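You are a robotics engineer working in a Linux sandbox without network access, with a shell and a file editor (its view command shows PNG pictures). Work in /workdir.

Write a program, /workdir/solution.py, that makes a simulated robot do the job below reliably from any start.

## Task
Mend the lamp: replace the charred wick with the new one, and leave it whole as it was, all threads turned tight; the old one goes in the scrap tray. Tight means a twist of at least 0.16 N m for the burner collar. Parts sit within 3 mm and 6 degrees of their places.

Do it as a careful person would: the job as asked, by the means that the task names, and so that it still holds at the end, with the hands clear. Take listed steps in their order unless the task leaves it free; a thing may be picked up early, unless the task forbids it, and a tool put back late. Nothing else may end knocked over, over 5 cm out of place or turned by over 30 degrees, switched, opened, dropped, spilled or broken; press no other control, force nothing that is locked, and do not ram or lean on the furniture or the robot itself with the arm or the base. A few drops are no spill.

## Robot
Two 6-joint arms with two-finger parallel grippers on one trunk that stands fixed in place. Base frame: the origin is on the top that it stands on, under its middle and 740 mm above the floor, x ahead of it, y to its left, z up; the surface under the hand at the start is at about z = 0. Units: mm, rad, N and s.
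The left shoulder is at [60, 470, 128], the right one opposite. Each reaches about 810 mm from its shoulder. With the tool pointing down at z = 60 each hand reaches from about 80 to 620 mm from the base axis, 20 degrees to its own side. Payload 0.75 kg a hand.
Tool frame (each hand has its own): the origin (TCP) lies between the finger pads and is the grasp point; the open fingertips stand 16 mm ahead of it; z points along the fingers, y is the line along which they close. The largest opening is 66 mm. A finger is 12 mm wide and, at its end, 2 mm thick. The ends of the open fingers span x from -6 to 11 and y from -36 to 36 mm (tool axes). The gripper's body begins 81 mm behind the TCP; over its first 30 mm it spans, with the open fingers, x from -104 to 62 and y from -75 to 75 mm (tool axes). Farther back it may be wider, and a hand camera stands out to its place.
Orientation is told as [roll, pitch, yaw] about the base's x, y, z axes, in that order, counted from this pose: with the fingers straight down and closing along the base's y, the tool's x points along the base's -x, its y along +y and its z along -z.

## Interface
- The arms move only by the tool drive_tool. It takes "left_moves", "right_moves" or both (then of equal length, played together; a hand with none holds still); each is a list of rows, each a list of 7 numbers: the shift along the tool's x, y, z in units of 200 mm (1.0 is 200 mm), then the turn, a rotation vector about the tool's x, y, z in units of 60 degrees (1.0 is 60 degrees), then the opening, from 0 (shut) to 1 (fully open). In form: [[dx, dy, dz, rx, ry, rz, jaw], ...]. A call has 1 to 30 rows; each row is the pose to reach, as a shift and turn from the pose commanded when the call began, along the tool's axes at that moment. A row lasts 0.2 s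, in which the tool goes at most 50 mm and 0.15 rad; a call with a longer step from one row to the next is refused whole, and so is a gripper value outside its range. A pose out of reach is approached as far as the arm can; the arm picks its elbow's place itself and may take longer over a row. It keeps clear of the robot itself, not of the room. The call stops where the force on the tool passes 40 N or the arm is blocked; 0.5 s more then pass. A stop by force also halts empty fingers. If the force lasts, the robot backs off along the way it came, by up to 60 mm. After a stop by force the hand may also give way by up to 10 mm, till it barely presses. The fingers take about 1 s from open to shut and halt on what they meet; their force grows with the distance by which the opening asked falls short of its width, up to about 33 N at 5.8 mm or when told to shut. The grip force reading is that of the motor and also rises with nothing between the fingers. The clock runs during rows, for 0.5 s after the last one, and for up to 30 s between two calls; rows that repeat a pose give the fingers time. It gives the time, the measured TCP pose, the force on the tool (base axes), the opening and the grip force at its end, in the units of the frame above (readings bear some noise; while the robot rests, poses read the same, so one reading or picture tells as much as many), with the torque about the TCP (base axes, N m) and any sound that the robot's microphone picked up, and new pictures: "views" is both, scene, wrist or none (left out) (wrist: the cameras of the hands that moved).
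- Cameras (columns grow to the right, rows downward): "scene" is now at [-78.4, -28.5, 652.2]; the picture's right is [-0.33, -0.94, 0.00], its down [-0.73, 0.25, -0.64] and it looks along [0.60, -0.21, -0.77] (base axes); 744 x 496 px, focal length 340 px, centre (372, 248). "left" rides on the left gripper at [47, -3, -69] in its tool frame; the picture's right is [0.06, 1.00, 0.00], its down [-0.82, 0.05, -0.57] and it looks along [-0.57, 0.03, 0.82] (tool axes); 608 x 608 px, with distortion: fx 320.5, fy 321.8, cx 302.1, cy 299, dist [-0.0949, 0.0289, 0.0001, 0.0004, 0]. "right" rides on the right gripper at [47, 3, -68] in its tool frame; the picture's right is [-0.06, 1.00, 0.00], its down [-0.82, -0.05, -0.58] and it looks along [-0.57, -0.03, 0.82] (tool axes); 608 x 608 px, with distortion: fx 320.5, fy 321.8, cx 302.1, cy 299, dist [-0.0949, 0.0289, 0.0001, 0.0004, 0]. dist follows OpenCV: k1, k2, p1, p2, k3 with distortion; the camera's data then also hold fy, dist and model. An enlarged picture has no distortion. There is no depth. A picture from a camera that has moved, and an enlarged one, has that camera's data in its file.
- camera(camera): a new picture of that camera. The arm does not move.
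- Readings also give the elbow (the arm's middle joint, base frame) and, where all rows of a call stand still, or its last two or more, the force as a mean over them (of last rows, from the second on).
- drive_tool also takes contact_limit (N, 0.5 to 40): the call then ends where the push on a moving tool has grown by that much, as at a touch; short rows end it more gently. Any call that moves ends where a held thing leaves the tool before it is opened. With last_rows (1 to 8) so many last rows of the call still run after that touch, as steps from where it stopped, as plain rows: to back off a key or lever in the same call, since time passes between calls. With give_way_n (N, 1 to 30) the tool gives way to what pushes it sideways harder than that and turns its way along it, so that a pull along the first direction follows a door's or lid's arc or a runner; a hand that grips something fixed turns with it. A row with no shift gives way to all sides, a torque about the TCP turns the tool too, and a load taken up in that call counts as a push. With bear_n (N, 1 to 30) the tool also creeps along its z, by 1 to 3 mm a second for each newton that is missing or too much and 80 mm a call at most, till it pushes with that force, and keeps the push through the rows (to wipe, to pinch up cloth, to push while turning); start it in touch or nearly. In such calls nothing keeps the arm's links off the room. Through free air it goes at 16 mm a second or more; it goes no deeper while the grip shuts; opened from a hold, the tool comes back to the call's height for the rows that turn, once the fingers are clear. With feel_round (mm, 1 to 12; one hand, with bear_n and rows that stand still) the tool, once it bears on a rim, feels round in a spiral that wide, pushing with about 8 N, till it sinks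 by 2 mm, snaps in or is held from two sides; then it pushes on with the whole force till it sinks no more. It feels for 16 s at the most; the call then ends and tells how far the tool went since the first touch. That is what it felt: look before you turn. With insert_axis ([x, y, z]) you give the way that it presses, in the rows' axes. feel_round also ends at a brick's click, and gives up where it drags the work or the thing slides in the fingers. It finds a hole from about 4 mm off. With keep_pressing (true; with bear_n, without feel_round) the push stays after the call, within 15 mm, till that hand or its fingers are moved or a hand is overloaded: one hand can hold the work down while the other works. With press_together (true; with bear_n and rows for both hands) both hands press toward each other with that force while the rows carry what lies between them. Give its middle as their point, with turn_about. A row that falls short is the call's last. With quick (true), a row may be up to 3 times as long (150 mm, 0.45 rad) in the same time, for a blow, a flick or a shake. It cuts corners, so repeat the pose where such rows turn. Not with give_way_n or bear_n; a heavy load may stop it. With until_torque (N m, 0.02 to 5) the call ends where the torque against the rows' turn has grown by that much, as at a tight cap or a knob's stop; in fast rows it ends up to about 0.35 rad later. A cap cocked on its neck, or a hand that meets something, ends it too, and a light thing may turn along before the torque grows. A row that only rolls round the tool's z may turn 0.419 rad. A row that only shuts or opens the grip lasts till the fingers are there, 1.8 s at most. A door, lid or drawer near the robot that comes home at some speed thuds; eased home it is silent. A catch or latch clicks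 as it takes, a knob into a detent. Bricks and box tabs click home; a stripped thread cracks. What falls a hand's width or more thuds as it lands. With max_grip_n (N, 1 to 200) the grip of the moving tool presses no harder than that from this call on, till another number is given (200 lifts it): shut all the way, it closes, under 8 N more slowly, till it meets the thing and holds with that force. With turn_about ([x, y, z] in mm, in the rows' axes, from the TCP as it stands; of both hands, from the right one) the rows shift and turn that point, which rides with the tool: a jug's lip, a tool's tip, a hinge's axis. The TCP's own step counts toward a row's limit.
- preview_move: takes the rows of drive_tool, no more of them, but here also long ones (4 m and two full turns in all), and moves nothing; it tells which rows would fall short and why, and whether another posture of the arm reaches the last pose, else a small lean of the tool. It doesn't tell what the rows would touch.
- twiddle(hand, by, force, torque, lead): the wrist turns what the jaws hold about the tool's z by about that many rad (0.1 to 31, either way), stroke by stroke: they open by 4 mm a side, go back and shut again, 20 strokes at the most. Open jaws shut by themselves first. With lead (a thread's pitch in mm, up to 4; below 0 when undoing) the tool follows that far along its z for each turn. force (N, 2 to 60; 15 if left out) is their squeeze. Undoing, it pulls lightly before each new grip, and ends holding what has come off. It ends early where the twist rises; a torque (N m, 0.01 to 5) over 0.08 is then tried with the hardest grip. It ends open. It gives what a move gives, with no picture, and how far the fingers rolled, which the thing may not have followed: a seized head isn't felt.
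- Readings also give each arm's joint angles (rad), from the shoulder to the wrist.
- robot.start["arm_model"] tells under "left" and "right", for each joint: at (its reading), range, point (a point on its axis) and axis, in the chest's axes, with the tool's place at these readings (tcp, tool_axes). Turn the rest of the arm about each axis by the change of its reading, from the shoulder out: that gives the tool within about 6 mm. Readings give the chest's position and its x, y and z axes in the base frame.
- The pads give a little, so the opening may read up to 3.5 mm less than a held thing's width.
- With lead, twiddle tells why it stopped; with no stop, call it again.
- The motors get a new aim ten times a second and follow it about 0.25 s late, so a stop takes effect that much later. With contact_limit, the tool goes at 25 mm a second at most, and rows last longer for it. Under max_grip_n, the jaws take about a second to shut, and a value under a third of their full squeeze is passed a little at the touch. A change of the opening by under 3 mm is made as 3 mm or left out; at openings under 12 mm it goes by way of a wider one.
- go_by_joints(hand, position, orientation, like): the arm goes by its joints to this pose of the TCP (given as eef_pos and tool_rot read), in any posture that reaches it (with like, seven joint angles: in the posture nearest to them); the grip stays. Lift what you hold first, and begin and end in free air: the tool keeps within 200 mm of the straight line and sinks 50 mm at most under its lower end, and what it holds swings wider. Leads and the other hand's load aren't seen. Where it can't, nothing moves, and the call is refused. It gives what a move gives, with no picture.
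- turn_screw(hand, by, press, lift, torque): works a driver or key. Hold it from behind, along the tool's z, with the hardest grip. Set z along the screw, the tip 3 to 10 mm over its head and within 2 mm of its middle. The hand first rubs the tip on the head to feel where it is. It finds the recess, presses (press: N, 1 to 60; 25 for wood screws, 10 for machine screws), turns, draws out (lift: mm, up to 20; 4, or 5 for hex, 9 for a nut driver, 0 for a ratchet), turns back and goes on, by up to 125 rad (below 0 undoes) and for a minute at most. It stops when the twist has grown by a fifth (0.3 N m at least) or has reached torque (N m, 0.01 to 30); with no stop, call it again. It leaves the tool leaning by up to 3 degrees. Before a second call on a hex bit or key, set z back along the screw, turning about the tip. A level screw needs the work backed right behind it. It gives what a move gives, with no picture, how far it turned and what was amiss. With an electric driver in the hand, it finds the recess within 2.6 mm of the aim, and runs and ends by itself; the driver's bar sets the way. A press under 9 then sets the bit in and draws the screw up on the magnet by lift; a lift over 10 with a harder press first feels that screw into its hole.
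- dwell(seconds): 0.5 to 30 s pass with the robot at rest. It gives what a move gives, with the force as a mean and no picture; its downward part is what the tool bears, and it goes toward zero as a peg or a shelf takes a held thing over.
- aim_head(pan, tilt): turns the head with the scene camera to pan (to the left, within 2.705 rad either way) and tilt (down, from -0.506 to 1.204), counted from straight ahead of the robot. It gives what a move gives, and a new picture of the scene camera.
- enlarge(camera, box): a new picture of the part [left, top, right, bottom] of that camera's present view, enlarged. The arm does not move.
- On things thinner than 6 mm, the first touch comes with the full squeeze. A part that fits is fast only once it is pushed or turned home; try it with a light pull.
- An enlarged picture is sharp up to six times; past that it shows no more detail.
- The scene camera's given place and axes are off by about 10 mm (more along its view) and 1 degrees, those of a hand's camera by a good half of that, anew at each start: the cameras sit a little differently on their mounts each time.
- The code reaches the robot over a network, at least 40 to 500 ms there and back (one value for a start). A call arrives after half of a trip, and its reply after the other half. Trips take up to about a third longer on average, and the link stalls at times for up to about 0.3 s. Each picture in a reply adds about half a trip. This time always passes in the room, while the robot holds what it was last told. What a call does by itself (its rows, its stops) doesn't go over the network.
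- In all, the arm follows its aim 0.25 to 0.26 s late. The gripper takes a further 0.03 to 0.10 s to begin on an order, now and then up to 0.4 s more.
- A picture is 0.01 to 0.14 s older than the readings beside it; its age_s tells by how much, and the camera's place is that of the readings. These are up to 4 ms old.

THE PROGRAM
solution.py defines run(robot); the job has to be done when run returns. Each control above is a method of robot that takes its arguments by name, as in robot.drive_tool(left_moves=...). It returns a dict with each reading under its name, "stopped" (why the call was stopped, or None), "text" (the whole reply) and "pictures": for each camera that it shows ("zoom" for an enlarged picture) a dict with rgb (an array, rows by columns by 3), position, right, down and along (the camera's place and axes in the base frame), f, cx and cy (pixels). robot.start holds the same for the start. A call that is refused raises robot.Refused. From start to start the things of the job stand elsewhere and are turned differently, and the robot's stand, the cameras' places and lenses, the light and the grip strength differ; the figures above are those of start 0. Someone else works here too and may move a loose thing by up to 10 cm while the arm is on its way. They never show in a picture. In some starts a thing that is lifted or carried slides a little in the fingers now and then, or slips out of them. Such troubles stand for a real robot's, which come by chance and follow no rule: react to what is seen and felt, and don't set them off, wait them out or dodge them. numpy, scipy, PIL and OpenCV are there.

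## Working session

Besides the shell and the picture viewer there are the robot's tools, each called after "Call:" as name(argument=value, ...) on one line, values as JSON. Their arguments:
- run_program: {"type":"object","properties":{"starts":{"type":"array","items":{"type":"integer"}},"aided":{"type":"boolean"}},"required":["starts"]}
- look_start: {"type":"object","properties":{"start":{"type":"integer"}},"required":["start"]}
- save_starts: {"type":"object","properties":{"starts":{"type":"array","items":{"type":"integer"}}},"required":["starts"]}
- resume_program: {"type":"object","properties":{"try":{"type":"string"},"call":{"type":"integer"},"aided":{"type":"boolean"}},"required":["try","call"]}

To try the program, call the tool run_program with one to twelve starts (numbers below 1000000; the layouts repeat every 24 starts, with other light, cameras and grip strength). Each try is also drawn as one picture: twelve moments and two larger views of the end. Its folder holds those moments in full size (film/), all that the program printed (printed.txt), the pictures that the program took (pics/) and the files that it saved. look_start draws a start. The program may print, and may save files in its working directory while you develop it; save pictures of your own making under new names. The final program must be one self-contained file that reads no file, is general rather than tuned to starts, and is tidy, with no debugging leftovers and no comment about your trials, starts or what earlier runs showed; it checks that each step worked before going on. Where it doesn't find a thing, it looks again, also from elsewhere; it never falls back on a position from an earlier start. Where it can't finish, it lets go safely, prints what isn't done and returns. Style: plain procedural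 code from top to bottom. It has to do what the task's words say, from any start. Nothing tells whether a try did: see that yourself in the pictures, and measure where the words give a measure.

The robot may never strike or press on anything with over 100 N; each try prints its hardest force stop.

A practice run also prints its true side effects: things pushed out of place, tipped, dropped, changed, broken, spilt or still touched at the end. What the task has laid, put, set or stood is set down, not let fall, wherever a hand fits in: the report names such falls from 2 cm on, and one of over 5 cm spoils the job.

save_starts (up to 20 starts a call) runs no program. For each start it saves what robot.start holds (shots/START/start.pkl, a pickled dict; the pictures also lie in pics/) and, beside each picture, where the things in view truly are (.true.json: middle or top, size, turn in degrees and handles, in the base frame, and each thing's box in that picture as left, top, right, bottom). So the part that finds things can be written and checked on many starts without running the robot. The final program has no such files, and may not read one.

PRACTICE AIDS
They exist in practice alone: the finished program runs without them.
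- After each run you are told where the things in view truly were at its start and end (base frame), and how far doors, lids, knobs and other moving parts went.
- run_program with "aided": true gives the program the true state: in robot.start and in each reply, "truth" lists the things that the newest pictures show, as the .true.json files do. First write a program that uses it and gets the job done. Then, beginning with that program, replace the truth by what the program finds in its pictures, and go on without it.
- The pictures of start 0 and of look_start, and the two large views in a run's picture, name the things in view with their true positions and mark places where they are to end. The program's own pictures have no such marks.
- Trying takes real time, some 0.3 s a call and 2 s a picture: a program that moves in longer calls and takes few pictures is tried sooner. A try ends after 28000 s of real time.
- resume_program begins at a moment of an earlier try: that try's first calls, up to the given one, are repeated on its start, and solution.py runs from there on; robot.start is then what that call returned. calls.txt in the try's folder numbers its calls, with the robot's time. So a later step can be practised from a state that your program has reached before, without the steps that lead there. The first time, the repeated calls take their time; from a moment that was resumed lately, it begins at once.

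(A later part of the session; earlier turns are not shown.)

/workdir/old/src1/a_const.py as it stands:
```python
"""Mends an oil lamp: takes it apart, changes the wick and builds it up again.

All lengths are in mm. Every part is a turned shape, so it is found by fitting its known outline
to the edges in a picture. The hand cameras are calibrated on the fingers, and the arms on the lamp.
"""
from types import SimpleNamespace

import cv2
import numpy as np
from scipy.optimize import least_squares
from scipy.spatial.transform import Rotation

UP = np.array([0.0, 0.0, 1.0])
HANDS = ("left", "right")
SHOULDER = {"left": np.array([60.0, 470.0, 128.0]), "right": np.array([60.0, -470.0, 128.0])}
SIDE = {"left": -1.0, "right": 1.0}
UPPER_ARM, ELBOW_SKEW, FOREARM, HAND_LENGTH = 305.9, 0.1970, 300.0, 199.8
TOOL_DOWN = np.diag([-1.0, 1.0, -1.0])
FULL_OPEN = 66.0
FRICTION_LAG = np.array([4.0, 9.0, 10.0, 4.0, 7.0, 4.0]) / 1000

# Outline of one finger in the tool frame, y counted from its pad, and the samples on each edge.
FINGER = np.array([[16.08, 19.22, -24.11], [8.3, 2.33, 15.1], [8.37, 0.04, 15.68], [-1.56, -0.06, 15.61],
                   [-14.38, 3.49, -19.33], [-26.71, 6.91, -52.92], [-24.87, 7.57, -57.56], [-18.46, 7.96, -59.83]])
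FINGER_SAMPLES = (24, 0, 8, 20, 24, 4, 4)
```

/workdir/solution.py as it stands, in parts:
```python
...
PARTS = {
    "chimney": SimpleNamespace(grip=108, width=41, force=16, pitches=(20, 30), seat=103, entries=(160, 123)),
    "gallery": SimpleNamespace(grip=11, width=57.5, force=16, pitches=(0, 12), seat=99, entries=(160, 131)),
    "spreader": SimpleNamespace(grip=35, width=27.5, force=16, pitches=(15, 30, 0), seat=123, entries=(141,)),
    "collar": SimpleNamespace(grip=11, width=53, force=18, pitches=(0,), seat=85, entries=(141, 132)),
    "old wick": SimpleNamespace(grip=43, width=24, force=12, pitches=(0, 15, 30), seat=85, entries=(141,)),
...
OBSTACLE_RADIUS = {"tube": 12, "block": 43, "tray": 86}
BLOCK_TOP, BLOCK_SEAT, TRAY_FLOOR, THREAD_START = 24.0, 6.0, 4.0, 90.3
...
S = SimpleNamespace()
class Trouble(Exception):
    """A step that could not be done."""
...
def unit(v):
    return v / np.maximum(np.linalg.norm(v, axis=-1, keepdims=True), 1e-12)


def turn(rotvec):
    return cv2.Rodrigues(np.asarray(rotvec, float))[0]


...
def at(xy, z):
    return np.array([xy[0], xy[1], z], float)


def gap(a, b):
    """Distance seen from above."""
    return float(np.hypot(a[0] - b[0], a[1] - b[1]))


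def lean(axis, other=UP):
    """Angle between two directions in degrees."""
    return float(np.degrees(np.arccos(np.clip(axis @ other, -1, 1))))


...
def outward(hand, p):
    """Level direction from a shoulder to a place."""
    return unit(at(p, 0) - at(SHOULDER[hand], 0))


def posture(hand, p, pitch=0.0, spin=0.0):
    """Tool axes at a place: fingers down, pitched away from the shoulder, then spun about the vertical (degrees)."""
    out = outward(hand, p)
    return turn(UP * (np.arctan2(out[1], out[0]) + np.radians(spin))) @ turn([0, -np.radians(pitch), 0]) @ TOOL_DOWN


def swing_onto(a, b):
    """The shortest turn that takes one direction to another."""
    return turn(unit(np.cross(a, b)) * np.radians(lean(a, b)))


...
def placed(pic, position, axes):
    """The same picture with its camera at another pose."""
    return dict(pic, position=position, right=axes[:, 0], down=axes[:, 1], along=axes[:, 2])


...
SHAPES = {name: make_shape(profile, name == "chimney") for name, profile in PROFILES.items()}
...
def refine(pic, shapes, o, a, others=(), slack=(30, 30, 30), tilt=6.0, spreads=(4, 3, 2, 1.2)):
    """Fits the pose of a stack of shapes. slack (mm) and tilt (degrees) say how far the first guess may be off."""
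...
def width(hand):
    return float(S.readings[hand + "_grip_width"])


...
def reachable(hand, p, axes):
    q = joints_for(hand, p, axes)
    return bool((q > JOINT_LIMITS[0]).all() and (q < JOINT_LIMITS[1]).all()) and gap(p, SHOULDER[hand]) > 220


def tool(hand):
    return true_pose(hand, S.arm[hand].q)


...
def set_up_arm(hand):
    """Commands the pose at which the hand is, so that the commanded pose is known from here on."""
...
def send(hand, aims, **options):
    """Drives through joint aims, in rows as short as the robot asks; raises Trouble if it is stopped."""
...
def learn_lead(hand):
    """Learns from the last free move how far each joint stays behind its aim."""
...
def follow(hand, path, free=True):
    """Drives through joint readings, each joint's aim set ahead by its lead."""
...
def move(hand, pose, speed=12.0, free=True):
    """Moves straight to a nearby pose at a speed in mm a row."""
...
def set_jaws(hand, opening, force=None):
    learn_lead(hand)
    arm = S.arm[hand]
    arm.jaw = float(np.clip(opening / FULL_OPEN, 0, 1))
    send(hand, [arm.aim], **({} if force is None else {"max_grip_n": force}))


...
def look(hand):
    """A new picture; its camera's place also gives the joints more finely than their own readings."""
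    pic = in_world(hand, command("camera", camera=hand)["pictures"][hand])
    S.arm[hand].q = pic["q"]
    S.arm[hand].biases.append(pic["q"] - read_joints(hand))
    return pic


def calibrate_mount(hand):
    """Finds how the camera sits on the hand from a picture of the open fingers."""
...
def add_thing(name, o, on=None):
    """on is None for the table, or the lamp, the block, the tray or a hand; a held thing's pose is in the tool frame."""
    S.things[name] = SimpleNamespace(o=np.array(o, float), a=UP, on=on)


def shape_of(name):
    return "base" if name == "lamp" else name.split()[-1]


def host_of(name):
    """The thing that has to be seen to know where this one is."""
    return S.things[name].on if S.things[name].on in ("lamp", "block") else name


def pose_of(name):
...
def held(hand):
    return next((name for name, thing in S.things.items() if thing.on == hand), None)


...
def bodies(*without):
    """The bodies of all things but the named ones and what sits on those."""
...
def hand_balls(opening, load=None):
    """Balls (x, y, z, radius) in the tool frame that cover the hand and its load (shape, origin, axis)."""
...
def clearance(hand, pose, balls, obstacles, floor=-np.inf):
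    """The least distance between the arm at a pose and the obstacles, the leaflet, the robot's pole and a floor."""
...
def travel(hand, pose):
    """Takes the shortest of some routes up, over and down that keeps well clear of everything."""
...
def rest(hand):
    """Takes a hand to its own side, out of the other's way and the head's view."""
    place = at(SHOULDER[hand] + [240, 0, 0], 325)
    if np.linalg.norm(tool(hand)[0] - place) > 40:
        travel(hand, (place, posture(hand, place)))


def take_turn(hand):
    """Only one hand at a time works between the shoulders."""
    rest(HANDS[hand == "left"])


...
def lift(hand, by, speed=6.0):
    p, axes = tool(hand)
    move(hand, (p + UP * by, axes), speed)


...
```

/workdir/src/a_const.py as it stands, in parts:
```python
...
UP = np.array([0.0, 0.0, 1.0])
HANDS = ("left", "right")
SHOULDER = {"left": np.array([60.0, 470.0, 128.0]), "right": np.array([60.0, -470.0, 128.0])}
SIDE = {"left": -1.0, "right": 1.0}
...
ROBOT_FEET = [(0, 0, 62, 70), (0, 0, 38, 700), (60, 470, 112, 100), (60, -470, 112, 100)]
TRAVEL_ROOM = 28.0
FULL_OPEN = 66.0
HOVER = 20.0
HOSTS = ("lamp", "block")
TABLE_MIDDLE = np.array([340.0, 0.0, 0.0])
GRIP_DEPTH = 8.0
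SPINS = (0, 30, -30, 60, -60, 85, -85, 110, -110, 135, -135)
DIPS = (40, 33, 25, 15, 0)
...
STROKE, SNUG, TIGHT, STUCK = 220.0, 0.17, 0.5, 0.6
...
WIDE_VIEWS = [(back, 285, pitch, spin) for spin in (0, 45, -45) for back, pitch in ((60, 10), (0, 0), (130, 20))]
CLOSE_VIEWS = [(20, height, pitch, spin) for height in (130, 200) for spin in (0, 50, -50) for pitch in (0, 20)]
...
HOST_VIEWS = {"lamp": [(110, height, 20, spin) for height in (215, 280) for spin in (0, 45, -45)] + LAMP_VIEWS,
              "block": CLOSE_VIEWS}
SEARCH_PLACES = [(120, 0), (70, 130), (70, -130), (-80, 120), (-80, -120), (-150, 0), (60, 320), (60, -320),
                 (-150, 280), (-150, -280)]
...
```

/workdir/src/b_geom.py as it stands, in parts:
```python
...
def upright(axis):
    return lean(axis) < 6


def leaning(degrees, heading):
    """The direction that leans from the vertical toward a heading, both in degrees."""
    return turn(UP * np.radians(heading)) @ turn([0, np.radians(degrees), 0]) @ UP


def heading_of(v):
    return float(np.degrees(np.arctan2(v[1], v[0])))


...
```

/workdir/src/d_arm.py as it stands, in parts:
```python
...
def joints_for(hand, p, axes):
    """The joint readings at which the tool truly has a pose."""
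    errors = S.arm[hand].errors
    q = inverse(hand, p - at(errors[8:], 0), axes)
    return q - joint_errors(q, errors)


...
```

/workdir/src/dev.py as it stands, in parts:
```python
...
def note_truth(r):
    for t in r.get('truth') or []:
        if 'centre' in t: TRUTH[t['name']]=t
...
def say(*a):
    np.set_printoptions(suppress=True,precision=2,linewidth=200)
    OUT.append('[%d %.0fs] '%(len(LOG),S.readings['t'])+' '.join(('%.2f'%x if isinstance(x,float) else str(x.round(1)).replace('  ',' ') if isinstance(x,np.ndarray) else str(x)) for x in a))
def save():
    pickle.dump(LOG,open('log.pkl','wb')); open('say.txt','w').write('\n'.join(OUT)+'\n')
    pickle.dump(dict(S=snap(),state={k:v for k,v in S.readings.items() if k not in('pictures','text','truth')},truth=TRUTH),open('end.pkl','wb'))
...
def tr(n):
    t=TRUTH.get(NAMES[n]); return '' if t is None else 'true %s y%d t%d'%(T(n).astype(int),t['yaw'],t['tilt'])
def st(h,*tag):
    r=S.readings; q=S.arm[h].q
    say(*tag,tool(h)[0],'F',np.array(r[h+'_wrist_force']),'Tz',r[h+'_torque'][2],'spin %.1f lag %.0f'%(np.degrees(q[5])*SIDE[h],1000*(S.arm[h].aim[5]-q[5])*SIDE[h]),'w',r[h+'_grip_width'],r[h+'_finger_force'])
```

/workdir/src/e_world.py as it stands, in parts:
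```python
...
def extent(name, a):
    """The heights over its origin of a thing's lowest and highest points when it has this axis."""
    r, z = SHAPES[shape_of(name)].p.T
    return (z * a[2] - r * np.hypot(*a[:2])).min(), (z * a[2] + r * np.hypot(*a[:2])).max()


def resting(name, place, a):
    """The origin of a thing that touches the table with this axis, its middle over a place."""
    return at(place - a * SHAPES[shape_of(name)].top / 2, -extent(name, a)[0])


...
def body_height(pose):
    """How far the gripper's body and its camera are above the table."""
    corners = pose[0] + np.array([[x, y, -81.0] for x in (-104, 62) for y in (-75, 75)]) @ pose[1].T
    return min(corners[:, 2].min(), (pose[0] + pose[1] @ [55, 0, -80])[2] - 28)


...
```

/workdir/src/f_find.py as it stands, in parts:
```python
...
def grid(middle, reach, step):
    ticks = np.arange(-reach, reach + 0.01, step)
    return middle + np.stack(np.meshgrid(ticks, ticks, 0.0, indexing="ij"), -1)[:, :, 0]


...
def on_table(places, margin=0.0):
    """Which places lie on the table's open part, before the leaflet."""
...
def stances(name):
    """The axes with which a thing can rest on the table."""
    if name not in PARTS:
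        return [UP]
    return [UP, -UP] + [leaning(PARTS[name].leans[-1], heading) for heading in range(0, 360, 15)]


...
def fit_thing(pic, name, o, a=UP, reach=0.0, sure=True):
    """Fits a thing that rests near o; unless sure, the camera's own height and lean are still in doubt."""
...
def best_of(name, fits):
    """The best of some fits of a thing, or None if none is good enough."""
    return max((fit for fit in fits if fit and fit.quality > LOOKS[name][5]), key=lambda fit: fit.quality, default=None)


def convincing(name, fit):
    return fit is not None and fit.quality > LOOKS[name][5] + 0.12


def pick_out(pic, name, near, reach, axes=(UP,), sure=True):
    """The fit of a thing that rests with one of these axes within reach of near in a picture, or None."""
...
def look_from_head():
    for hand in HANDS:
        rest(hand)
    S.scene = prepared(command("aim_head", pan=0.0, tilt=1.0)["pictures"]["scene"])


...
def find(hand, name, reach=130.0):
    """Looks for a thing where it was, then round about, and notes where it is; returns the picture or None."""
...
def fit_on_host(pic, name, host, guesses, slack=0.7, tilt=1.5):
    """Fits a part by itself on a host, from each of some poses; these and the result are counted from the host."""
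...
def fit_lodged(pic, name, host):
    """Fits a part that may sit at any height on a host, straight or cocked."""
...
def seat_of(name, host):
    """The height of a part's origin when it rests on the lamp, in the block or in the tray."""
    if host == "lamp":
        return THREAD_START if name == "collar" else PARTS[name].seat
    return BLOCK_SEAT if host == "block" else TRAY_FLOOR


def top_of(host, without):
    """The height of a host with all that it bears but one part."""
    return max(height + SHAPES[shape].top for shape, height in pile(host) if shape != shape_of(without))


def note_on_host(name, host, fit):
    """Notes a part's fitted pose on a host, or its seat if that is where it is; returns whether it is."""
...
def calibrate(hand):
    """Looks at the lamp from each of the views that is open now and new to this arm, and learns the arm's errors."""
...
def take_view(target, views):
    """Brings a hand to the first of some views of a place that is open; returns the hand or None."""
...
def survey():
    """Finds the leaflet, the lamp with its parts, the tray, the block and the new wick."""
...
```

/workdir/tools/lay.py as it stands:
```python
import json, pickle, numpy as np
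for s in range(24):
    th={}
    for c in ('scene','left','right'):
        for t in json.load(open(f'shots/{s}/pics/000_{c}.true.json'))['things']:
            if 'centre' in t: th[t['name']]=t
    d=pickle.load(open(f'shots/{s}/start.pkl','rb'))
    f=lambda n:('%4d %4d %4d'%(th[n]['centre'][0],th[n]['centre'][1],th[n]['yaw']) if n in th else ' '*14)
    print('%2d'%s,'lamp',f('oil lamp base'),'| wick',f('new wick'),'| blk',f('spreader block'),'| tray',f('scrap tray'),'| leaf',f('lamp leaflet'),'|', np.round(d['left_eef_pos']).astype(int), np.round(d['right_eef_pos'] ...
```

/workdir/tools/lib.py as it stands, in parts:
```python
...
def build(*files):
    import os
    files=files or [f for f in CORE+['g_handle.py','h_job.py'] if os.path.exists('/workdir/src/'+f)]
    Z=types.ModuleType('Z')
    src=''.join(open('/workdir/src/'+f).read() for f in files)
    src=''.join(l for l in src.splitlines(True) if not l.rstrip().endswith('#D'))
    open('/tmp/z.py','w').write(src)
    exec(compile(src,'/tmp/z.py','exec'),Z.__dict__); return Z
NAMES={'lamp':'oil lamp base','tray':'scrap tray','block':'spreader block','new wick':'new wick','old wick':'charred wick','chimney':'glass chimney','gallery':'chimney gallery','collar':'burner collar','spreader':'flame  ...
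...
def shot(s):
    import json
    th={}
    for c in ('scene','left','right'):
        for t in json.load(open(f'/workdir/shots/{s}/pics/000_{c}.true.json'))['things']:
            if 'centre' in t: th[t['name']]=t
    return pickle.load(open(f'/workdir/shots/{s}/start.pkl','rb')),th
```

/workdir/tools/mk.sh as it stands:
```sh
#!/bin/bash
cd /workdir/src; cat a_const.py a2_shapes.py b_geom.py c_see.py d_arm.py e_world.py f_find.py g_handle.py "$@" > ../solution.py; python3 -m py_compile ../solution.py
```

```bash
cd /workdir; cat > tools/ed.py <<'EOF'
def sub(f,a,b,n=1):
    s=open('/workdir/src/'+f).read(); assert s.count(a)>=1,(f,a); open('/workdir/src/'+f,'w').write(s.replace(a,b) if n==0 else s.replace(a,b,n))
def between(f,a,b,new):
    s=open('/workdir/src/'+f).read(); i=s.index(a); j=s.index(b,i) if b else len(s); open('/workdir/src/'+f,'w').write(s[:i]+new+s[j:])
EOF
cd tools; python3 - <<'EOF'
from ed import *
between('f_find.py','def search(name','def survey','''def look_for(name, place, views):
    """The fit of a thing round a place in a hand's picture, or None."""
    hand = take_view(place, views)
    fit = hand and pick_out(look(hand), name, place, 200, stances(name))
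    say('hand sees',name,place,hand,fit and fit.quality,fit and fit.o,fit and lean(fit.a),fit and heading_of(fit.a),tr(name)) #D
    return fit


def search(name, lodged=None):
    """Finds a thing on the table, from the head and from the hands, unless a fit of it on a host is better."""
    look_from_head()
    fit = pick_out(S.scene, name, TABLE_MIDDLE, 480, stances(name), sure=name != "lamp")
    say('head sees',name,fit and fit.quality,fit and fit.o,fit and lean(fit.a),fit and heading_of(fit.a),tr(name)) #D
    if fit and name in PARTS:
        fit = look_for(name, fit.o + fit.a * SHAPES[shape_of(name)].top / 2, CLOSE_VIEWS)
    for shift in SEARCH_PLACES if name != "lamp" else ():
        if not convincing(name, best_of(name, [fit, lodged])):
            fit = best_of(name, [fit, look_for(name, S.things["lamp"].o + at(shift, 0), WIDE_VIEWS)])
    fit = best_of(name, [fit, lodged])
    if fit is None:
        raise Trouble(f"the {name} is nowhere to be seen")
    if fit is not lodged:
        in_tray = name in PARTS and "tray" in S.things and gap(fit.o + 20 * fit.a, S.things["tray"].o) < 60
        add_thing(name, fit.o if name in PARTS else at(fit.o, 0), "tray" if in_tray else None, fit.a)


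def locate(name):
    """Finds a part that may have fallen: on a host that it was near, or on the table."""
    (o, a), lodged = pose_of(name), None
    add_thing(name, o, None, a)
    host = min(HOSTS, key=lambda host: gap(o, S.things[host].o))
    hand = gap(o, S.things[host].o) < 120 and take_view(S.things[host].o, HOST_VIEWS[host])
    pic = hand and find(hand, host)
    if pic:
        lodged = fit_lodged(pic, name, host)
    if lodged:
        note_on_host(name, host, lodged)
    search(name, lodged)


''')
EOF
cat > /workdir/src/g_handle.py <<'EOF'


# ---------------------------------------------------------------- choosing hands, grips and places

def planned_grip(name, pitch, stance=UP):
    """A part's origin and axis in the tool frame when it is gripped so that the hand has this pitch once it is upright."""
    height, girth = PARTS[name].holds[round(lean(stance) / 90)]
    a = posture("left", UP, pitch).T @ UP
    return SimpleNamespace(o=np.array([float(name != "collar"), 0.0, GRIP_DEPTH]) - a * height, a=a, height=height,
                           girth=girth, opening=min(FULL_OPEN, girth + 26))


def hold_pose(hand, grip, o, spin, a=UP):
    """The tool's pose at which a part in this grip has its origin at o and its axis along a."""
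    axes = posture(hand, o, 0, spin)
    axes = swing_onto(axes @ grip.a, a) @ axes
    return o - axes @ grip.o, axes


def make_site(host, o, a, name):
    """A pose for a part, with its host and the height of what it has to be lifted over."""
    return SimpleNamespace(host=host, o=o, a=a, top=top_of(host, name) if host else 30.0)


def site_on(host, name):
    return make_site(host, S.things[host].o + UP * seat_of(name, host), UP, name)


def present_site(name):
    return make_site(S.things[name].on, *pose_of(name), name)


def over(site, name, grip):
    """The origin of a part above a site at which it is clear, and so are empty fingers that are to take it."""
    low, high = site.o[2] + np.array(extent(name, site.a))
    fingertips = (site.o + site.a * grip.height)[2] - GRIP_DEPTH
    return site.o + UP * (HOVER + max(site.top - low, max(site.top, high) - fingertips))


def spin_at(hand, name, grip, site, least=6.0):
    """The spin at which a hand has most room to work at a site, or None if it has less than the least."""
    best, balls, obstacles = (least, None), hand_balls(grip.opening), bodies(name, site.host)
    along = heading_of(site.a) - heading_of(outward(hand, site.o))
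    for spin in SPINS if upright(site.a) or upright(-site.a) else (along % 360 - 180, (along + 180) % 360 - 180):
        poses = [hold_pose(hand, grip, o, spin, site.a) for o in (site.o - 5 * UP, over(site, name, grip) + 3 * UP)]
        if body_height(poses[0]) > 5 and all(reachable(hand, *pose) for pose in poses):
            room = min(22, *(clearance(hand, pose, balls, obstacles) for pose in poses))
            if room > least:
                best = max(best, (least + (room - least) / (1 + abs(spin) / 400), spin), key=lambda choice: choice[0])
            if room >= 22:
                break
    return best[1]


def ways_to_take(name, site, least=6.0, dips=DIPS):
    """The hands and grips that can take a part from a site, the best first.

    A part that is not upright is taken with the hand dipped toward its top, which leaves less to turn.
    """
    angle, pitches = lean(site.a), []
    if angle < 45:
        pitches += PARTS[name].pitches
    if not upright(site.a):
        pitches += [side * (angle - dip) for dip in dips for side in (1, -1) if dip < angle]
    grips = [planned_grip(name, pitch, site.a) for pitch in pitches]
    return [(hand, grip) for grip in grips for hand in sorted(HANDS, key=lambda hand: hand != S.main)
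            if spin_at(hand, name, grip, site, least) is not None]


def free_places(name, hands):
    """Bare places on the table with room round them, the handiest for these hands first."""
    places = S.bare[on_table(S.bare, 70)]
    cost = np.linalg.norm(places - S.things["lamp"].o, axis=1)
    for hand in hands:
        reach = np.linalg.norm((places - SHOULDER[hand])[:, :2], axis=1)
        cost += 2 * np.maximum(reach - 430, 0) + 4 * np.maximum(300 - reach, 0)
    for shape, o, _ in bodies(name):
        least = OBSTACLE_RADIUS.get(shape, SHAPES[shape].radius) + SHAPES[shape_of(name)].radius + 30
        wanted = 200 if "chimney" in (name, shape) and o[2] < 50 else least + 30
        away = np.linalg.norm((places - o)[:, :2], axis=1)
        cost += np.where(away < least, np.inf, 5 * np.maximum(wanted - away, 0))
    cost += 5 * np.maximum(170 - np.linalg.norm(places, axis=1), 0)
    found = []
    while len(found) < 24 and len(cost) and np.isfinite(cost.min()):
        found.append(places[cost.argmin()])
        cost[np.linalg.norm(places - found[-1], axis=1) < 35] = np.inf
    return found


def can_go_on(name, site, goal):
    """Whether a part that is let go at a table site can be taken from there, to its goal if it stands."""
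    if lean(site.a) > 60:
        return bool(ways_to_take(name, site, dips=DIPS[:2]))
    ways = ways_to_take(name, make_site(None, at(site.o, 0), UP, name))
    return any(goal is None or spin_at(hand, name, grip, site_on(goal, name)) is not None for hand, grip in ways)


def plan_to_table(name, ways, goal):
    """One of the ways to hold a part, and the table site at which it is let go as nearly upright as can be."""
    places = free_places(name, {hand for hand, _ in ways[:1]} | set(HANDS if goal else ()))
    for angle in PARTS[name].leans:
        for place in places:
            for a in [leaning(angle, heading) for heading in range(0, 360, 30)] if angle else [UP]:
                site = make_site(None, resting(name, place, a), a, name)
                way = next((way for way in ways if spin_at(way[0], name, way[1], site) is not None), None)
                if way and can_go_on(name, site, goal):
                    return *way, site
    raise Trouble(f"no hand can carry the {name} to the {goal or 'table'}")


def plan_carry(name, goal):
    """Who takes a part, in what grip and where to: to its goal, or to the table to stand it up or to change hands."""
    source = present_site(name)
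    ways = ways_to_take(name, source) or ways_to_take(name, source, TIGHT_ROOM)
    for hand, grip in ways if goal and (lean(source.a) < 45 or name == "spreader") else ():
        if lean(grip.a, -UP) < 62 and spin_at(hand, name, grip, site_on(goal, name)) is not None:
            return hand, grip, site_on(goal, name)
    return plan_to_table(name, ways[:6], goal)


# ---------------------------------------------------------------- picking and placing

def approach(hand, name, grip, host):
    """Brings the hand over a part, or with the part over its seat on a host, till that shows right below it."""
    for _ in range(5):
        site, before = site_on(host, name) if held(hand) else present_site(name), S.things[host].o
        spin = spin_at(hand, name, grip, site)
        spin = spin_at(hand, name, grip, site, TIGHT_ROOM) if spin is None else spin
        if spin is None:
            raise Trouble(f"the {hand} hand can't get at the {host}")
        take_turn(hand)
        travel(hand, hold_pose(hand, grip, over(site, name, grip), spin, site.a))
        pic = find(hand, host)
        if pic is None and host == name:
            raise Trouble(f"the {name} is not where it was")
        if pic is None:
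            search(host)
        elif gap(before, S.things[host].o) < 15:
            return spin, pic
    raise Trouble(f"the {host} keeps moving")


def fit_held(hand, pic, o, a, slack=(5, 0.5, 5), tilt=(0.7, 5)):
    """Fits the held part in the tool frame, where it can hardly move but along the pads."""
    name, (p, axes) = held(hand), pic["tool"]
    others = [(shape, axes.T @ (origin - p), axes.T @ axis) for shape, origin, axis in bodies(name)]
    return refine(placed(pic, *S.arm[hand].mount), [(shape_of(name), 0.0)], o, a, others, slack, tilt)


def refit_held(hand, pic, fit):
    """The best of a fit of the held part and of others in which it has slid or swung between the pads."""
    height = S.things[held(hand)].height
    middle, axis = fit.o + fit.a * height, fit.a
    for angle in np.radians([0, 9, -9, 18, -18]):
        for slide in ((0, 0, 0), (0, 0, 4), (0, 0, -4), (0, 0, 9), (4, 0, 0), (-4, 0, 0)):
            a = turn([0, angle, 0]) @ axis
            other = fit_held(hand, pic, middle + slide - a * height, a)
            fit = other if other.quality > fit.quality + 0.05 else fit
    return fit


def check_load(hand, pic):
    """Makes sure that the part is still between the fingers, and notes it if it has slid there."""
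    name = held(hand)
    thing, seen = S.things[name], S.things[name].seen
    if width(hand) < min(3.0, thing.girth / 2):
        raise Trouble(f"the {name} slipped out")
    fit = fit_held(hand, pic, seen.o, seen.a)
    if fit.quality < 0.8 * seen.quality:
        fit = refit_held(hand, pic, fit)
    slid = np.linalg.norm(fit.o - seen.o) > 1.2 or lean(fit.a, seen.a) > 2.0
    say('load',name,'q %.2f/%.2f'%(fit.quality,seen.quality),fit.o-seen.o,'%.1f'%lean(fit.a,seen.a),'SLID'*bool(slid),'w',width(hand),pose_of(name)[0],tr(name)) #D
    if slid and fit.quality > 0.55 * seen.quality:
        thing.o, thing.a, thing.seen = thing.o + fit.o - seen.o, swing_onto(seen.a, fit.a) @ thing.a, fit


def lower_onto(hand, name, grip, spin, above=22.0):
    """Lowers the open fingers round a part, looking on the way; returns the last picture."""
    for attempt in range(9):
        o, a = pose_of(name)
        move(hand, hold_pose(hand, grip, o + UP * above * (attempt == 0), spin, a), speed=8)
        pic = find(hand, host_of(name), 60)
        if pic is None or gap(o, pose_of(name)[0]) > 15:
            raise Trouble(f"the {name} is no longer under the hand")
        o, a = pose_of(name)
        miss = hold_pose(hand, grip, o, spin, a)[0] - tool(hand)[0]
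        say('  miss',miss) #D
        if np.linalg.norm(miss * [1, 1, 0.7]) < 1.0 + 0.2 * attempt:
            return pic
    raise Trouble(f"the fingers didn't get round the {name}")


def close_on(hand, name, grip, force):
    set_jaws(hand, 0, force)
    if abs(width(hand) - grip.girth) > 4:
        raise Trouble(f"the fingers closed to {width(hand):.0f} mm on the {name}")


def take_over(hand, name, grip):
    """Notes how a part that has just been gripped sits in the fingers, which have drawn it to their middle."""
    pic = look(hand)
    (o, a), (p, axes) = pose_of(name), pic["tool"]
    middle, a = axes.T @ (o + a * grip.height - p) * [1, 0, 1], unit(axes.T @ a * [1, 0, 1])
    S.things[name] = thing = SimpleNamespace(**{**vars(grip), "on": hand, "o": middle - a * grip.height, "a": a})
    fit = fit_held(hand, pic, thing.o, thing.a, (1.5, 1.5, 0.7), 0.4)
    thing.seen = fit_held(hand, pic, fit.o, fit.a)
    other = refit_held(hand, pic, thing.seen)
    say('took',name,'w',width(hand),thing.o,'tight',fit.o-thing.o,'%.1f'%lean(fit.a,thing.a),'q',fit.quality,'loose',thing.seen.o-thing.o,'%.1f'%lean(thing.seen.a,thing.a),'q',thing.seen.quality,other.quality,tr(name)) #D
    if other.quality > fit.quality + 0.1:
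        fit = thing.seen = other
    thing.o, thing.a = fit.o, fit.a


def lift_clear(hand, name, top):
    o, a = pose_of(name)
    lift(hand, top + HOVER - o[2] - extent(name, a)[0])
    check_load(hand, look(hand))


def pick(hand, name, grip):
    """Takes a part in a grip and lifts it clear."""
    host, top = host_of(name), present_site(name).top
    calibrate(hand)
    set_jaws(hand, grip.opening)
    spin, pic = approach(hand, name, grip, host)
    thing = S.things[name]
    if host != name and thing.o[:2].any():
        fit = fit_on_host(pic, name, host, [(thing.o + UP * shift, thing.a) for shift in (0, 3, -3)], 4.0, 6.0)
        if fit is None:
            raise Trouble(f"the {name} is not where it was")
        note_on_host(name, host, fit)
    lower_onto(hand, name, grip, spin)
    if name == "collar" and host == "lamp" and S.things[name].o[2] < THREAD_START + 3:
        unscrew(hand, grip)
    else:
        close_on(hand, name, grip, PARTS[name].force)
        take_over(hand, name, grip)
    lift_clear(hand, name, top)


def line_of(site):
    """The origin from which heights at a site count, the way up there, and the axis that the part is to have."""
    o, a = pose_of(site.host) if site.host else (site.o, UP)
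    return o, a, a if site.host else site.a


def height_over(name, site):
    return pose_of(name)[0][2] - line_of(site)[0][2]


def steer(hand, site, height, spin, speed, free=False, aside=0.0):
    """Moves the held part's foot to a height over a site and looks; returns by how much it misses that place."""
    name, (o, up, a) = held(hand), line_of(site)
    shift = aside * unit(at(tool(hand)[1][:, 0], 0))
    move(hand, hold_pose(hand, S.things[name], o + up * height + shift, spin, a), speed, free)
    pic = look(hand)
    fit = site.host in HOSTS and best_of(site.host, [fit_thing(pic, site.host, S.things[site.host].o)])
    say('host',fit and fit.quality,fit and fit.o-S.things[site.host].o,fit and lean(fit.a)) #D
    if fit:
        S.things[site.host].o, S.things[site.host].a = fit.o, fit.a
    check_load(hand, pic)
    o, up, _ = line_of(site)
    st(hand,'steer',name,height,'miss',pose_of(name)[0] - (o + up * height + shift)) #D
    return pose_of(name)[0] - (o + up * height + shift)


def descend(hand, site, height, spin):
    """Lowers the held part along a host's axis in short steps."""
    start = height_over(held(hand), site)
    for level in np.linspace(start, height, int(np.ceil((start - height) / 13)) + 1)[1:] if start > height + 1 else ():
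        if steer(hand, site, level, spin, 4)[2] > 4:
            raise Trouble(f"the {held(hand)} sticks on its way down")


def thread(hand, site, entry, spin):
    """Gets the held part's foot past an entry, trying a little to either side where it meets a rim."""
    for aside in (0, 0, 1, -1, 2, -2, 3, -3):
        for attempt in range(5):
            miss = steer(hand, site, entry + 4.5, spin, 5, True, aside)
            if np.linalg.norm(miss[:2]) < 0.6 + 0.1 * attempt and miss[2] < 3:
                break
        if steer(hand, site, entry - 4.5, spin, 2.5, aside=aside)[2] < 2.2:
            return
        say('RIM',held(hand),entry,aside) #D
        lift(hand, 4, speed=3)
    raise Trouble(f"the {held(hand)} doesn't go onto the {site.host}")


def set_down(hand, site, seat, spin):
    """Lowers the held part till it bears on something; on a host that has to be near the height of its seat."""
    name, before = held(hand), np.inf
    for depth in (-5, -2, *range(0, 11 if site.host in HOSTS else 25, 2)):
        short = steer(hand, site, seat - depth, spin, 2.5 if depth > -5 else 5)[2]
        height = height_over(name, site)
        if short > 1.6 and height > before - 0.8 and (short > 3.5 or height < seat + 2):
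            follow(hand, [S.arm[hand].q], free=False)
            if abs(height - seat) > (2.5 if site.host in HOSTS else 8 if site.host else 25):
                raise Trouble(f"the {name} bears on something {height - seat:.0f} mm above its place")
            return
        before = height
    raise Trouble(f"the {name} found nothing to stand on")


def let_go(hand, name, grip, site):
    """Opens the fingers, draws them up clear of the part, and checks that it stays at its site."""
    host, (o, a) = site.host, pose_of(name)
    set_jaws(hand, grip.opening)
    if host in HOSTS:
        add_thing(name, UP * seat_of(name, host), host)
    elif lean(a) < 60:
        add_thing(name, at(o, seat_of(name, host) if host else 0), host)
    else:
        add_thing(name, resting(name, o + a * SHAPES[shape_of(name)].top / 2, site.a), host, site.a)
    lift(hand, max(site.top, o[2] + SHAPES[shape_of(name)].top) + HOVER + 16 - tool(hand)[0][2], speed=10)
    pic = find(hand, host_of(name))
    if pic and host in HOSTS:
        fit = fit_on_host(pic, name, host, [(UP * (seat_of(name, host) + rise), UP) for rise in (0, -4, 4, 8)])
        pic = fit and note_on_host(name, host, fit)
    say('PUT',name,host,tr(name),tr('lamp')) #D
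    if not pic:
        raise Trouble(f"the {name} doesn't sit as it should on the {host or 'table'}")


def put(hand, name, site):
    """Carries the held part to a site and sets it down there."""
    host, grip = site.host, S.things[name]
    if host:
        spin = approach(hand, name, grip, host)[0]
    else:
        spin = spin_at(hand, name, grip, site, TIGHT_ROOM)
        if spin is None:
            raise Trouble(f"the {hand} hand can't set the {name} down")
        take_turn(hand)
        travel(hand, hold_pose(hand, grip, over(site, name, grip), spin, site.a))
    check_load(hand, look(hand))
    seat = seat_of(name, host) if host else 0.0
    for entry in {"lamp": PARTS[name].entries, "block": (BLOCK_TOP,)}.get(host, ()):
        descend(hand, site, entry + 10, spin)
        thread(hand, site, entry, spin)
    if host == "lamp":
        descend(hand, site, seat + 10, spin)
    set_down(hand, site, seat, spin)
    let_go(hand, name, grip, site)


def free_hands():
    """After a mishap: sets a part that is still held down on the table, and raises the open hands."""
    for hand in HANDS:
        name = held(hand)
        if name:
            set_jaws(hand, 0)
        if name and width(hand) > 3:
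            o = pose_of(name)[0]
            lift_clear(hand, name, max(top_of(host, name) * (gap(o, S.things[host].o) < 100) for host in HOSTS))
            put(hand, name, plan_to_table(name, [(hand, S.things[name])], None)[2])
        elif name:
            o, a = pose_of(name)
            add_thing(name, o, None, a)
        set_jaws(hand, min(FULL_OPEN, width(hand) + 26) if width(hand) > 3 else FULL_OPEN)
        lift(hand, 280 - tool(hand)[0][2], speed=10)


def bring(name, goal):
    """Takes a part to the lamp, the block, the tray or (None) a free place on the table, through any mishaps."""
    trouble = None
    for _ in range(12):
        try:
            if trouble:
                free_hands()
                locate(name)
            trouble = None
            if S.things[name].on == goal == "tray":
                return
            hand, grip, site = plan_carry(name, goal)
            say('PLAN',name,goal,hand,round(lean(grip.a,-UP)),site.host,site.o,round(lean(site.a))) #D
            pick(hand, name, grip)
            put(hand, name, site)
            if site.host == goal and upright(S.things[name].a):
                return
        except Trouble as error:
            say('TROUBLE',error) #D
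            trouble = error
    raise trouble or Trouble(f"the {name} doesn't get to the {goal or 'table'}")


# ---------------------------------------------------------------- the collar's thread

def spin_of(hand):
    return -SIDE[hand] * np.degrees(S.arm[hand].q[5] + S.arm[hand].errors[5])


def roll(hand, degrees, step=19.0):
    """Turns the wrist alone, anticlockwise from above; returns the twist against it in N m."""
    learn_lead(hand)
    arm, count = S.arm[hand], int(abs(degrees) / step) + 1
    change = -SIDE[hand] * np.radians(degrees) * np.eye(6)[5]
    send(hand, [arm.aim + change * (k + 1) / count for k in range(count)] + [arm.aim + change])
    return -np.sign(degrees) * S.readings[hand + "_torque"][2]


def roll_until(hand, steps, limit):
    """Rolls by steps till the twist reaches a limit; returns the twists that were felt."""
    twists = []
    for step in steps:
        twists.append(roll(hand, step, 11))
        st(hand,'roll',step,twists[-1]) #D
        if twists[-1] > limit:
            break
    return twists


def collar_height(pic, guesses):
    fit = fit_on_host(pic, "collar", "lamp", [(UP * height, UP) for height in guesses])
    if fit is None:
        raise Trouble("the collar is not on the lamp's neck")
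    return fit.o[2]


def grip_collar(hand, grip, spin, force):
    """Takes a new hold of the collar's ring with the wrist at a spin; returns how far the collar is above its seat."""
    collar, seat = S.things["collar"], PARTS["collar"].seat
    set_jaws(hand, FULL_OPEN)
    roll(hand, spin - spin_of(hand))
    height = collar_height(lower_onto(hand, "collar", grip, spin, 0), (seat, seat + 2.5, THREAD_START))
    collar.o = UP * np.clip(height, seat, THREAD_START)
    close_on(hand, "collar", grip, force)
    return height - seat


def comes_off(hand):
    """Tries the gripped collar with a light pull."""
    pose = tool(hand)
    lift(hand, 6, speed=2)
    pic = find(hand, "lamp", 40)
    height = collar_height(pic, THREAD_START + np.array([-2, 1, 4, 7])) if pic else 0.0
    st(hand,'pull',height,tr('lamp')) #D
    if height > THREAD_START + 2:
        S.things["collar"].o = UP * height
        return True
    move(hand, pose, speed=2, free=False)
    return False


def unscrew(hand, grip):
    """Turns the collar till it comes free, and ends holding it."""
    height = S.things["collar"].o[2] - PARTS["collar"].seat
    for _ in range(14):
        firm = height < 0.7
        height = grip_collar(hand, grip, -STROKE / 2, 33 if firm else PARTS["collar"].force)
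        if height > 3.9 and comes_off(hand):
            return take_over(hand, "collar", grip)
        roll_until(hand, [4] * 5 + [20 if firm else 40] * int((STROKE - 20) / (20 if firm else 40)), STUCK + firm / 4)
        roll(hand, -2)
    raise Trouble("the collar doesn't come off its thread")


def screw_down():
    """Turns the collar down its thread with a light grip and then, by small steps, tight."""
    ways = ways_to_take("collar", present_site("collar")) or ways_to_take("collar", present_site("collar"), TIGHT_ROOM)
    if not ways:
        raise Trouble("no hand can get at the collar")
    (hand, grip), snug = ways[0], False
    set_jaws(hand, FULL_OPEN)
    lower_onto(hand, "collar", grip, approach(hand, "collar", grip, "lamp")[0])
    for _ in range(16):
        if not snug:
            grip_collar(hand, grip, STROKE / 2, 12)
            snug = roll_until(hand, [-20] * int(STROKE / 20), SNUG)[-1] > SNUG
            continue
        height = grip_collar(hand, grip, 20, 33)
        twists = roll_until(hand, [-1.5] * 26, TIGHT)
        roll(hand, 2)
        say('TIGHT',height,np.array(twists)*100,tr('collar'),tr('lamp')) #D
        snug = twists[-1] > TIGHT or min(twists[-12:]) > SNUG + 0.08
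        if snug and height > 1.5:
            raise Trouble("the collar binds above its seat")
        if snug:
            set_jaws(hand, FULL_OPEN)
            S.things["collar"].o = UP * PARTS["collar"].seat
            return lift(hand, 80, speed=10)
    raise Trouble("the collar doesn't get tight")


def tighten():
    """Screws the collar down; if that goes wrong twice running, sets it on anew."""
    for attempt in range(4):
        try:
            return screw_down()
        except Trouble as error:
            say('TROUBLE',error) #D
            trouble = error
        free_hands()
        locate("collar")
        if attempt % 2 or S.things["collar"].on != "lamp" or S.things["collar"].o[:2].any():
            bring("collar", "lamp")
    raise trouble
EOF
cd /workdir/tools; python3 - <<'EOF'
from ed import *
sub('a_const.py','TRAVEL_ROOM = 28.0','TRAVEL_ROOM, TIGHT_ROOM = 28.0, -1.0')
EOF
cat > /workdir/src/h_job.py <<'EOF'


# ---------------------------------------------------------------- the job

STEPS = [
    ("take the chimney off", "chimney", None),
    ("take the gallery off", "gallery", None),
    ("stand the flame spreader in its block", "spreader", "block"),
    ("unscrew the collar", "collar", None),
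    ("put the charred wick in the scrap tray", "old wick", "tray"),
    ("put the new wick on", "new wick", "lamp"),
    ("screw the collar on tight", "collar", "lamp"),
    ("put the flame spreader back", "spreader", "lamp"),
    ("put the gallery back", "gallery", "lamp"),
    ("put the chimney back", "chimney", "lamp"),
]


def clear_away():
    """Leaves both hands empty and at rest, as far as that can be done safely."""
    for _ in range(3):
        try:
            free_hands()
            for hand in HANDS:
                rest(hand)
            return
        except Trouble as trouble:
            print(f"While clearing away: {trouble}.")


def run(robot):
    S.robot, S.readings, S.arm, S.things, S.leaflet = robot, robot.start, {}, {}, None
    to_do = list(STEPS)
    try:
        for hand in HANDS:
            set_up_arm(hand)
            calibrate_mount(hand)
        survey()
        while to_do:
            _, name, goal = to_do[0]
            bring(name, goal)
            if (name, goal) == ("collar", "lamp"):
                tighten()
            to_do.pop(0)
    except Trouble as trouble:
        print(f"Stopped: {trouble}. Not done: {'; '.join(step[0] for step in to_do)}.")
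    else:
        print("The lamp has its new wick and is whole again; the charred wick is in the scrap tray.")
    if len(S.arm) == len(HANDS):
        clear_away()
EOF
cat > /workdir/src/ex.py <<'EOF'


job=run
def run(robot):
    try: note_truth(robot.start); job(robot)
    except Exception:
        import traceback; say(traceback.format_exc()); print(traceback.format_exc()[-300:])
    save()
EOF
cd /workdir; sed -i 's/g_handle.py "\$@"/g_handle.py h_job.py "$@"/' tools/mk.sh; tools/mk.sh dev.py ex.py; wc -l solution.py
```

```text
1757 solution.py
```

```bash
cd /workdir/tools; python3 - <<'EOF'
from ed import *
sub('g_handle.py','''    for spin in SPINS if upright(site.a) or upright(-site.a) else (along % 360 - 180, (along + 180) % 360 - 180):
''','''    spins = SPINS + WIDE_SPINS * (lean(grip.a, -UP) > 35 or least == TIGHT_ROOM)
    for spin in spins if upright(site.a) or upright(-site.a) else (along % 360 - 180, (along + 180) % 360 - 180):
''')
sub('a_const.py','SPINS = (0, 30, -30, 60, -60, 85, -85, 110, -110, 135, -135)','SPINS, WIDE_SPINS = (0, 30, -30, 60, -60, 85, -85), (110, -110, 135, -135, 160, -160)')
EOF
cat > p1.py <<'EOF'
"""offline planning test: nominal plans for all layouts; p1.py fallen -> random fallen parts"""
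from lib import *
import time
Z=build(); S=Z.S
def setup(s):
    d,th=shot(s); S.things={}; S.leaflet=None
    S.arm={h:types.SimpleNamespace(errors=np.zeros(10),sights=[1]) for h in Z.HANDS}
    for n in ('lamp','tray','block','new wick'):
        t=th.get(NAMES[n]); Z.add_thing(n,Z.at(t['centre'],0) if t else [350,220,0] if n=='block' else [400,100,0])
    for n in ("old wick", "collar", "spreader", "gallery", "chimney"): Z.add_thing(n,Z.UP*Z.PARTS[n].seat,'lamp')
    lf=th['lamp leaflet']; y=np.radians(lf['yaw']+90); front=-np.array([np.cos(y),np.sin(y),0])
    S.leaflet=(Z.at(lf['centre'],0)+front*96,front,220.)
    g=Z.grid(Z.TABLE_MIDDLE,600,20.).reshape(-1,3); ok=(np.abs(g[:,1])<500)&(g[:,0]>50)
    for n,r in (('lamp',120),('tray',130),('block',90),('new wick',60)): ok&=np.linalg.norm(g-S.things[n].o,axis=1)>r
    for h in Z.HANDS: ok&=np.linalg.norm(g-Z.at(Z.SHOULDER[h],0),axis=1)>200
    S.bare=g[ok]; S.main=min(Z.HANDS,key=lambda h:Z.gap(Z.SHOULDER[h],S.things['lamp'].o))
def bring(name,goal):
    out=[]
    for k in range(5):
        src=Z.present_site(name)
        h,g,site=Z.plan_carry(name,goal)
        sp=[Z.spin_at(h,name,g,x,l) for x in (src,site) for l in (6,-1.)]
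        out.append('%s%d(%s,%s)%s'%(h[0],round(Z.lean(g.a,-Z.UP)),'%d'%sp[0] if sp[0] is not None else 'T%d'%sp[1],'%d'%sp[2],'' if Z.upright(site.a) else '/%d'%round(Z.lean(site.a))))
        if site.host in Z.HOSTS: Z.add_thing(name,Z.UP*Z.seat_of(name,site.host),site.host)
        elif Z.lean(site.a)<60: Z.add_thing(name,Z.at(site.o,0),site.host)
        else: Z.add_thing(name,site.o,None,site.a)
        if site.host==goal and Z.upright(S.things[name].a): return '>'.join(out)
    raise Z.Trouble('loop '+'>'.join(out))
if len(sys.argv)<2:
    for s in range(24):
        setup(s); t=time.time(); out=[]
        for _,n,g in Z.STEPS:
            try: out.append(bring(n,g))
            except Z.Trouble as e: out.append('FAIL '+n); break
        print(s,' '.join(out),'%.0fs'%(time.time()-t))
else:
    rng=np.random.default_rng(int(sys.argv[1])); import collections; res=collections.defaultdict(list)
    for it in range(int(sys.argv[2])):
        s=rng.integers(24); setup(s); k=rng.integers(10)
        for _,n,g in Z.STEPS[:k]: bring(n,g)
        _,n,g=Z.STEPS[k]; flip=rng.random()<.25
        a=-Z.UP if flip else Z.leaning(Z.PARTS[n].leans[-1],rng.uniform(0,360))
        while 1:
            p=S.things['lamp'].o+Z.at(rng.normal(0,130,2),0); o=Z.resting(n,p,a); sh=Z.SHAPES[Z.shape_of(n)]
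            pts=[o+a*z for z in np.linspace(0,sh.top,5)]
            if all(Z.on_table(q,sh.radius) and np.hypot(*q[:2])>70+sh.radius and all(Z.gap(q,b[1])>Z.OBSTACLE_RADIUS.get(b[0],Z.SHAPES[b[0]].radius)+sh.radius for b in Z.bodies(n)) for q in pts): break
        Z.add_thing(n,o,None,a); t=time.time()
        try: r=bring(n,g)
        except Z.Trouble as e: r='FAIL '+str(e)[:40]+' p %s lamp %d head %d'%(p[:2].round(),Z.gap(p,S.things['lamp'].o),Z.heading_of(a))
        res[n.split()[-1],flip].append(r)
        if 'FAIL' in r or len(sys.argv)>3: print(s,k,n,flip,r,'%.0fs'%(time.time()-t))
    for key in sorted(res): print(key,len(res[key]),sum('FAIL' in r for r in res[key]),res[key][:3])
EOF
python3 p1.py; python3 p1.py 1 120
```

```text
0 l20(0,0) l0(0,0) l15(0,0) l0(0,-30) r15(0,0) r15(0,0) l0(-30,0) l15(0,0) l0(0,0) l20(0,0) 0s
1 l20(0,0) l0(0,-85) l15(0,0) l0(0,0) r30(0,30) l0(0,0) l0(0,0) l15(0,0) l0(-85,0) l20(0,0) 0s
2 l20(0,0) l0(0,0) l15(0,0) l0(0,30) r15(0,0) r15(0,0) l0(30,0) l15(0,0) l0(0,0) l20(0,0) 0s
3 l20(0,0) l0(0,-30) l15(0,0) l0(0,0) l0(0,0)>r0(0,0) l0(0,0) l0(0,0) l15(0,0) l0(-30,0) l20(0,0) 0s
4 l20(0,0) l0(0,85) l15(0,0) l0(0,0) l0(0,0)>r0(0,0) l30(30,0) l0(0,0) l15(0,0) l0(85,0) l20(0,0) 0s
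5 l20(0,0) l0(0,0) l15(0,0) l0(0,0) l30(0,0) l0(30,0) l0(0,0) l15(0,0) l0(0,0) l20(0,0) 0s
6 l20(0,0) l0(0,85) l15(0,0) l0(0,0) l30(0,30) l15(30,0) l0(0,0) l15(0,0) l0(85,0) l20(0,0) 0s
7 r20(0,0) r0(0,85) l30(0,30) r0(0,0) r0(0,0) r30(30,0) r0(0,0) l30(30,0) r0(85,0) r20(0,0) 0s
8 l20(0,0) l0(0,30) l15(0,0) l0(0,30) r15(0,0) l0(30,0) l0(30,0) l15(0,0) l0(30,0) l20(0,0) 0s
9 l20(0,0) l0(0,0) l15(0,0) l0(0,0) FAIL old wick 21s
10 l20(0,0) l0(0,60) l15(0,-30) l0(0,0) FAIL old wick 13s
11 l20(0,0) l0(0,-60) l15(0,0) l0(0,0) r30(0,30) l15(0,0) l0(0,0) l15(0,0) l0(-60,0) l20(0,0) 0s
12 l20(0,0) l0(0,0) l15(0,0) l0(0,60) r30(0,30) l30(0,0) l0(60,0) l15(0,0) l0(0,0) l20(0,0) 0s
13 l20(0,0) l0(0,0) l15(0,0) l0(0,0) r30(0,30) r30(30,0) l0(0,0) l15(0,0) l0(0,0) l20(0,0) 0s
14 l20(0,0) l0(0,0) l15(0,0) l0(0,0) r15(0,0) r15(0,0) l0(0,0) l15(0,0) l0(0,0) l20(0,0) 0s
15 l20(0,0) l0(0,0) l15(0,0) l0(0,30) l30(0,0) l0(0,0) l0(-30,0) l15(0,0) l0(0,0) l20(0,0) 0s
20 4 old wick False FAIL no hand can carry the old wick to the tr p [294.  45.] lamp 107 head 147 0s
2 7 spreader False FAIL no hand can carry the spreader to the la p [182. 322.] lamp 270 head 99 0sTraceback (most recent call last):
  File "/workdir/tools/p1.py", line 31, in <module>
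    setup(s); t=time.time(); out=[]
    ~~~~~^^^
  File "/workdir/tools/p1.py", line 11, in setup
    lf=th['lamp leaflet']; y=np.radians(lf['yaw']+90); front=-np.array([np.cos(y),np.sin(y),0])
       ~~^^^^^^^^^^^^^^^^
KeyError: 'lamp leaflet'
Traceback (most recent call last):
  File "/workdir/tools/p1.py", line 39, in <module>
    s=rng.integers(24); setup(s); k=rng.integers(10)
                        ~~~~~^^^
  File "/workdir/tools/p1.py", line 11, in setup
    lf=th['lamp leaflet']; y=np.radians(lf['yaw']+90); front=-np.array([np.cos(y),np.sin(y),0])
       ~~^^^^^^^^^^^^^^^^
KeyError: 'lamp leaflet'
```

```bash
cd /workdir; python3 tools/lay.py | cut -c1-110 | sed -n '10,11p;17p'; cd tools; sed -i "s/lf=th\['lamp leaflet'\]/lf=th.get('lamp leaflet',dict(centre=[600,50],yaw=-90))/" p1.py; cat > /tmp/d.py <<'EOF'
import sys; sys.argv=['x','0','0']
exec(open('/workdir/tools/p1.py').read())
for s in (9,10):
    setup(s)
    for _,n,g in Z.STEPS[:4]: bring(n,g)
    print({k:v.o.round() for k,v in S.things.items()})
    n='old wick'
    print([(h,round(Z.lean(g.a,-Z.UP))) for h,g in Z.ways_to_take(n,Z.present_site(n))])
    site=Z.site_on('tray',n)
    for h in Z.HANDS:
        for p in (0,15,30):
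            g=Z.planned_grip(n,p); poses=[Z.hold_pose(h,g,o,0,site.a) for o in (site.o-5*Z.UP,Z.over(site,n,g))]
            print(h,p,Z.spin_at(h,n,g,site),[(Z.reachable(h,*q),round(Z.clearance(h,q,Z.hand_balls(50),Z.bodies(n,'tray'))),Z.joints_for(h,*q).round(2)) for q in poses[:1]])
EOF
python3 /tmp/d.py
```

```text
 9 lamp  363   78 -107 | wick  284 -104 -133 | blk  400  270  -90 | tray                | leaf  609  238  -93 
10 lamp  373  137  -91 | wick  387   21   48 | blk  400  270  -90 | tray                | leaf  620  132  -89 
16 lamp  259  101  -70 | wick  471  105   40 | blk  400  270  -90 | tray  329 -198  -81 | leaf                Traceback (most recent call last):
  File "/tmp/d.py", line 2, in <module>
    exec(open('/workdir/tools/p1.py').read())
    ~~~~^^^^^^^^^^^^^^^^^^^^^^^^^^^^^^^^^^^^^
  File "<string>", line 2, in <module>
ModuleNotFoundError: No module named 'lib'
```

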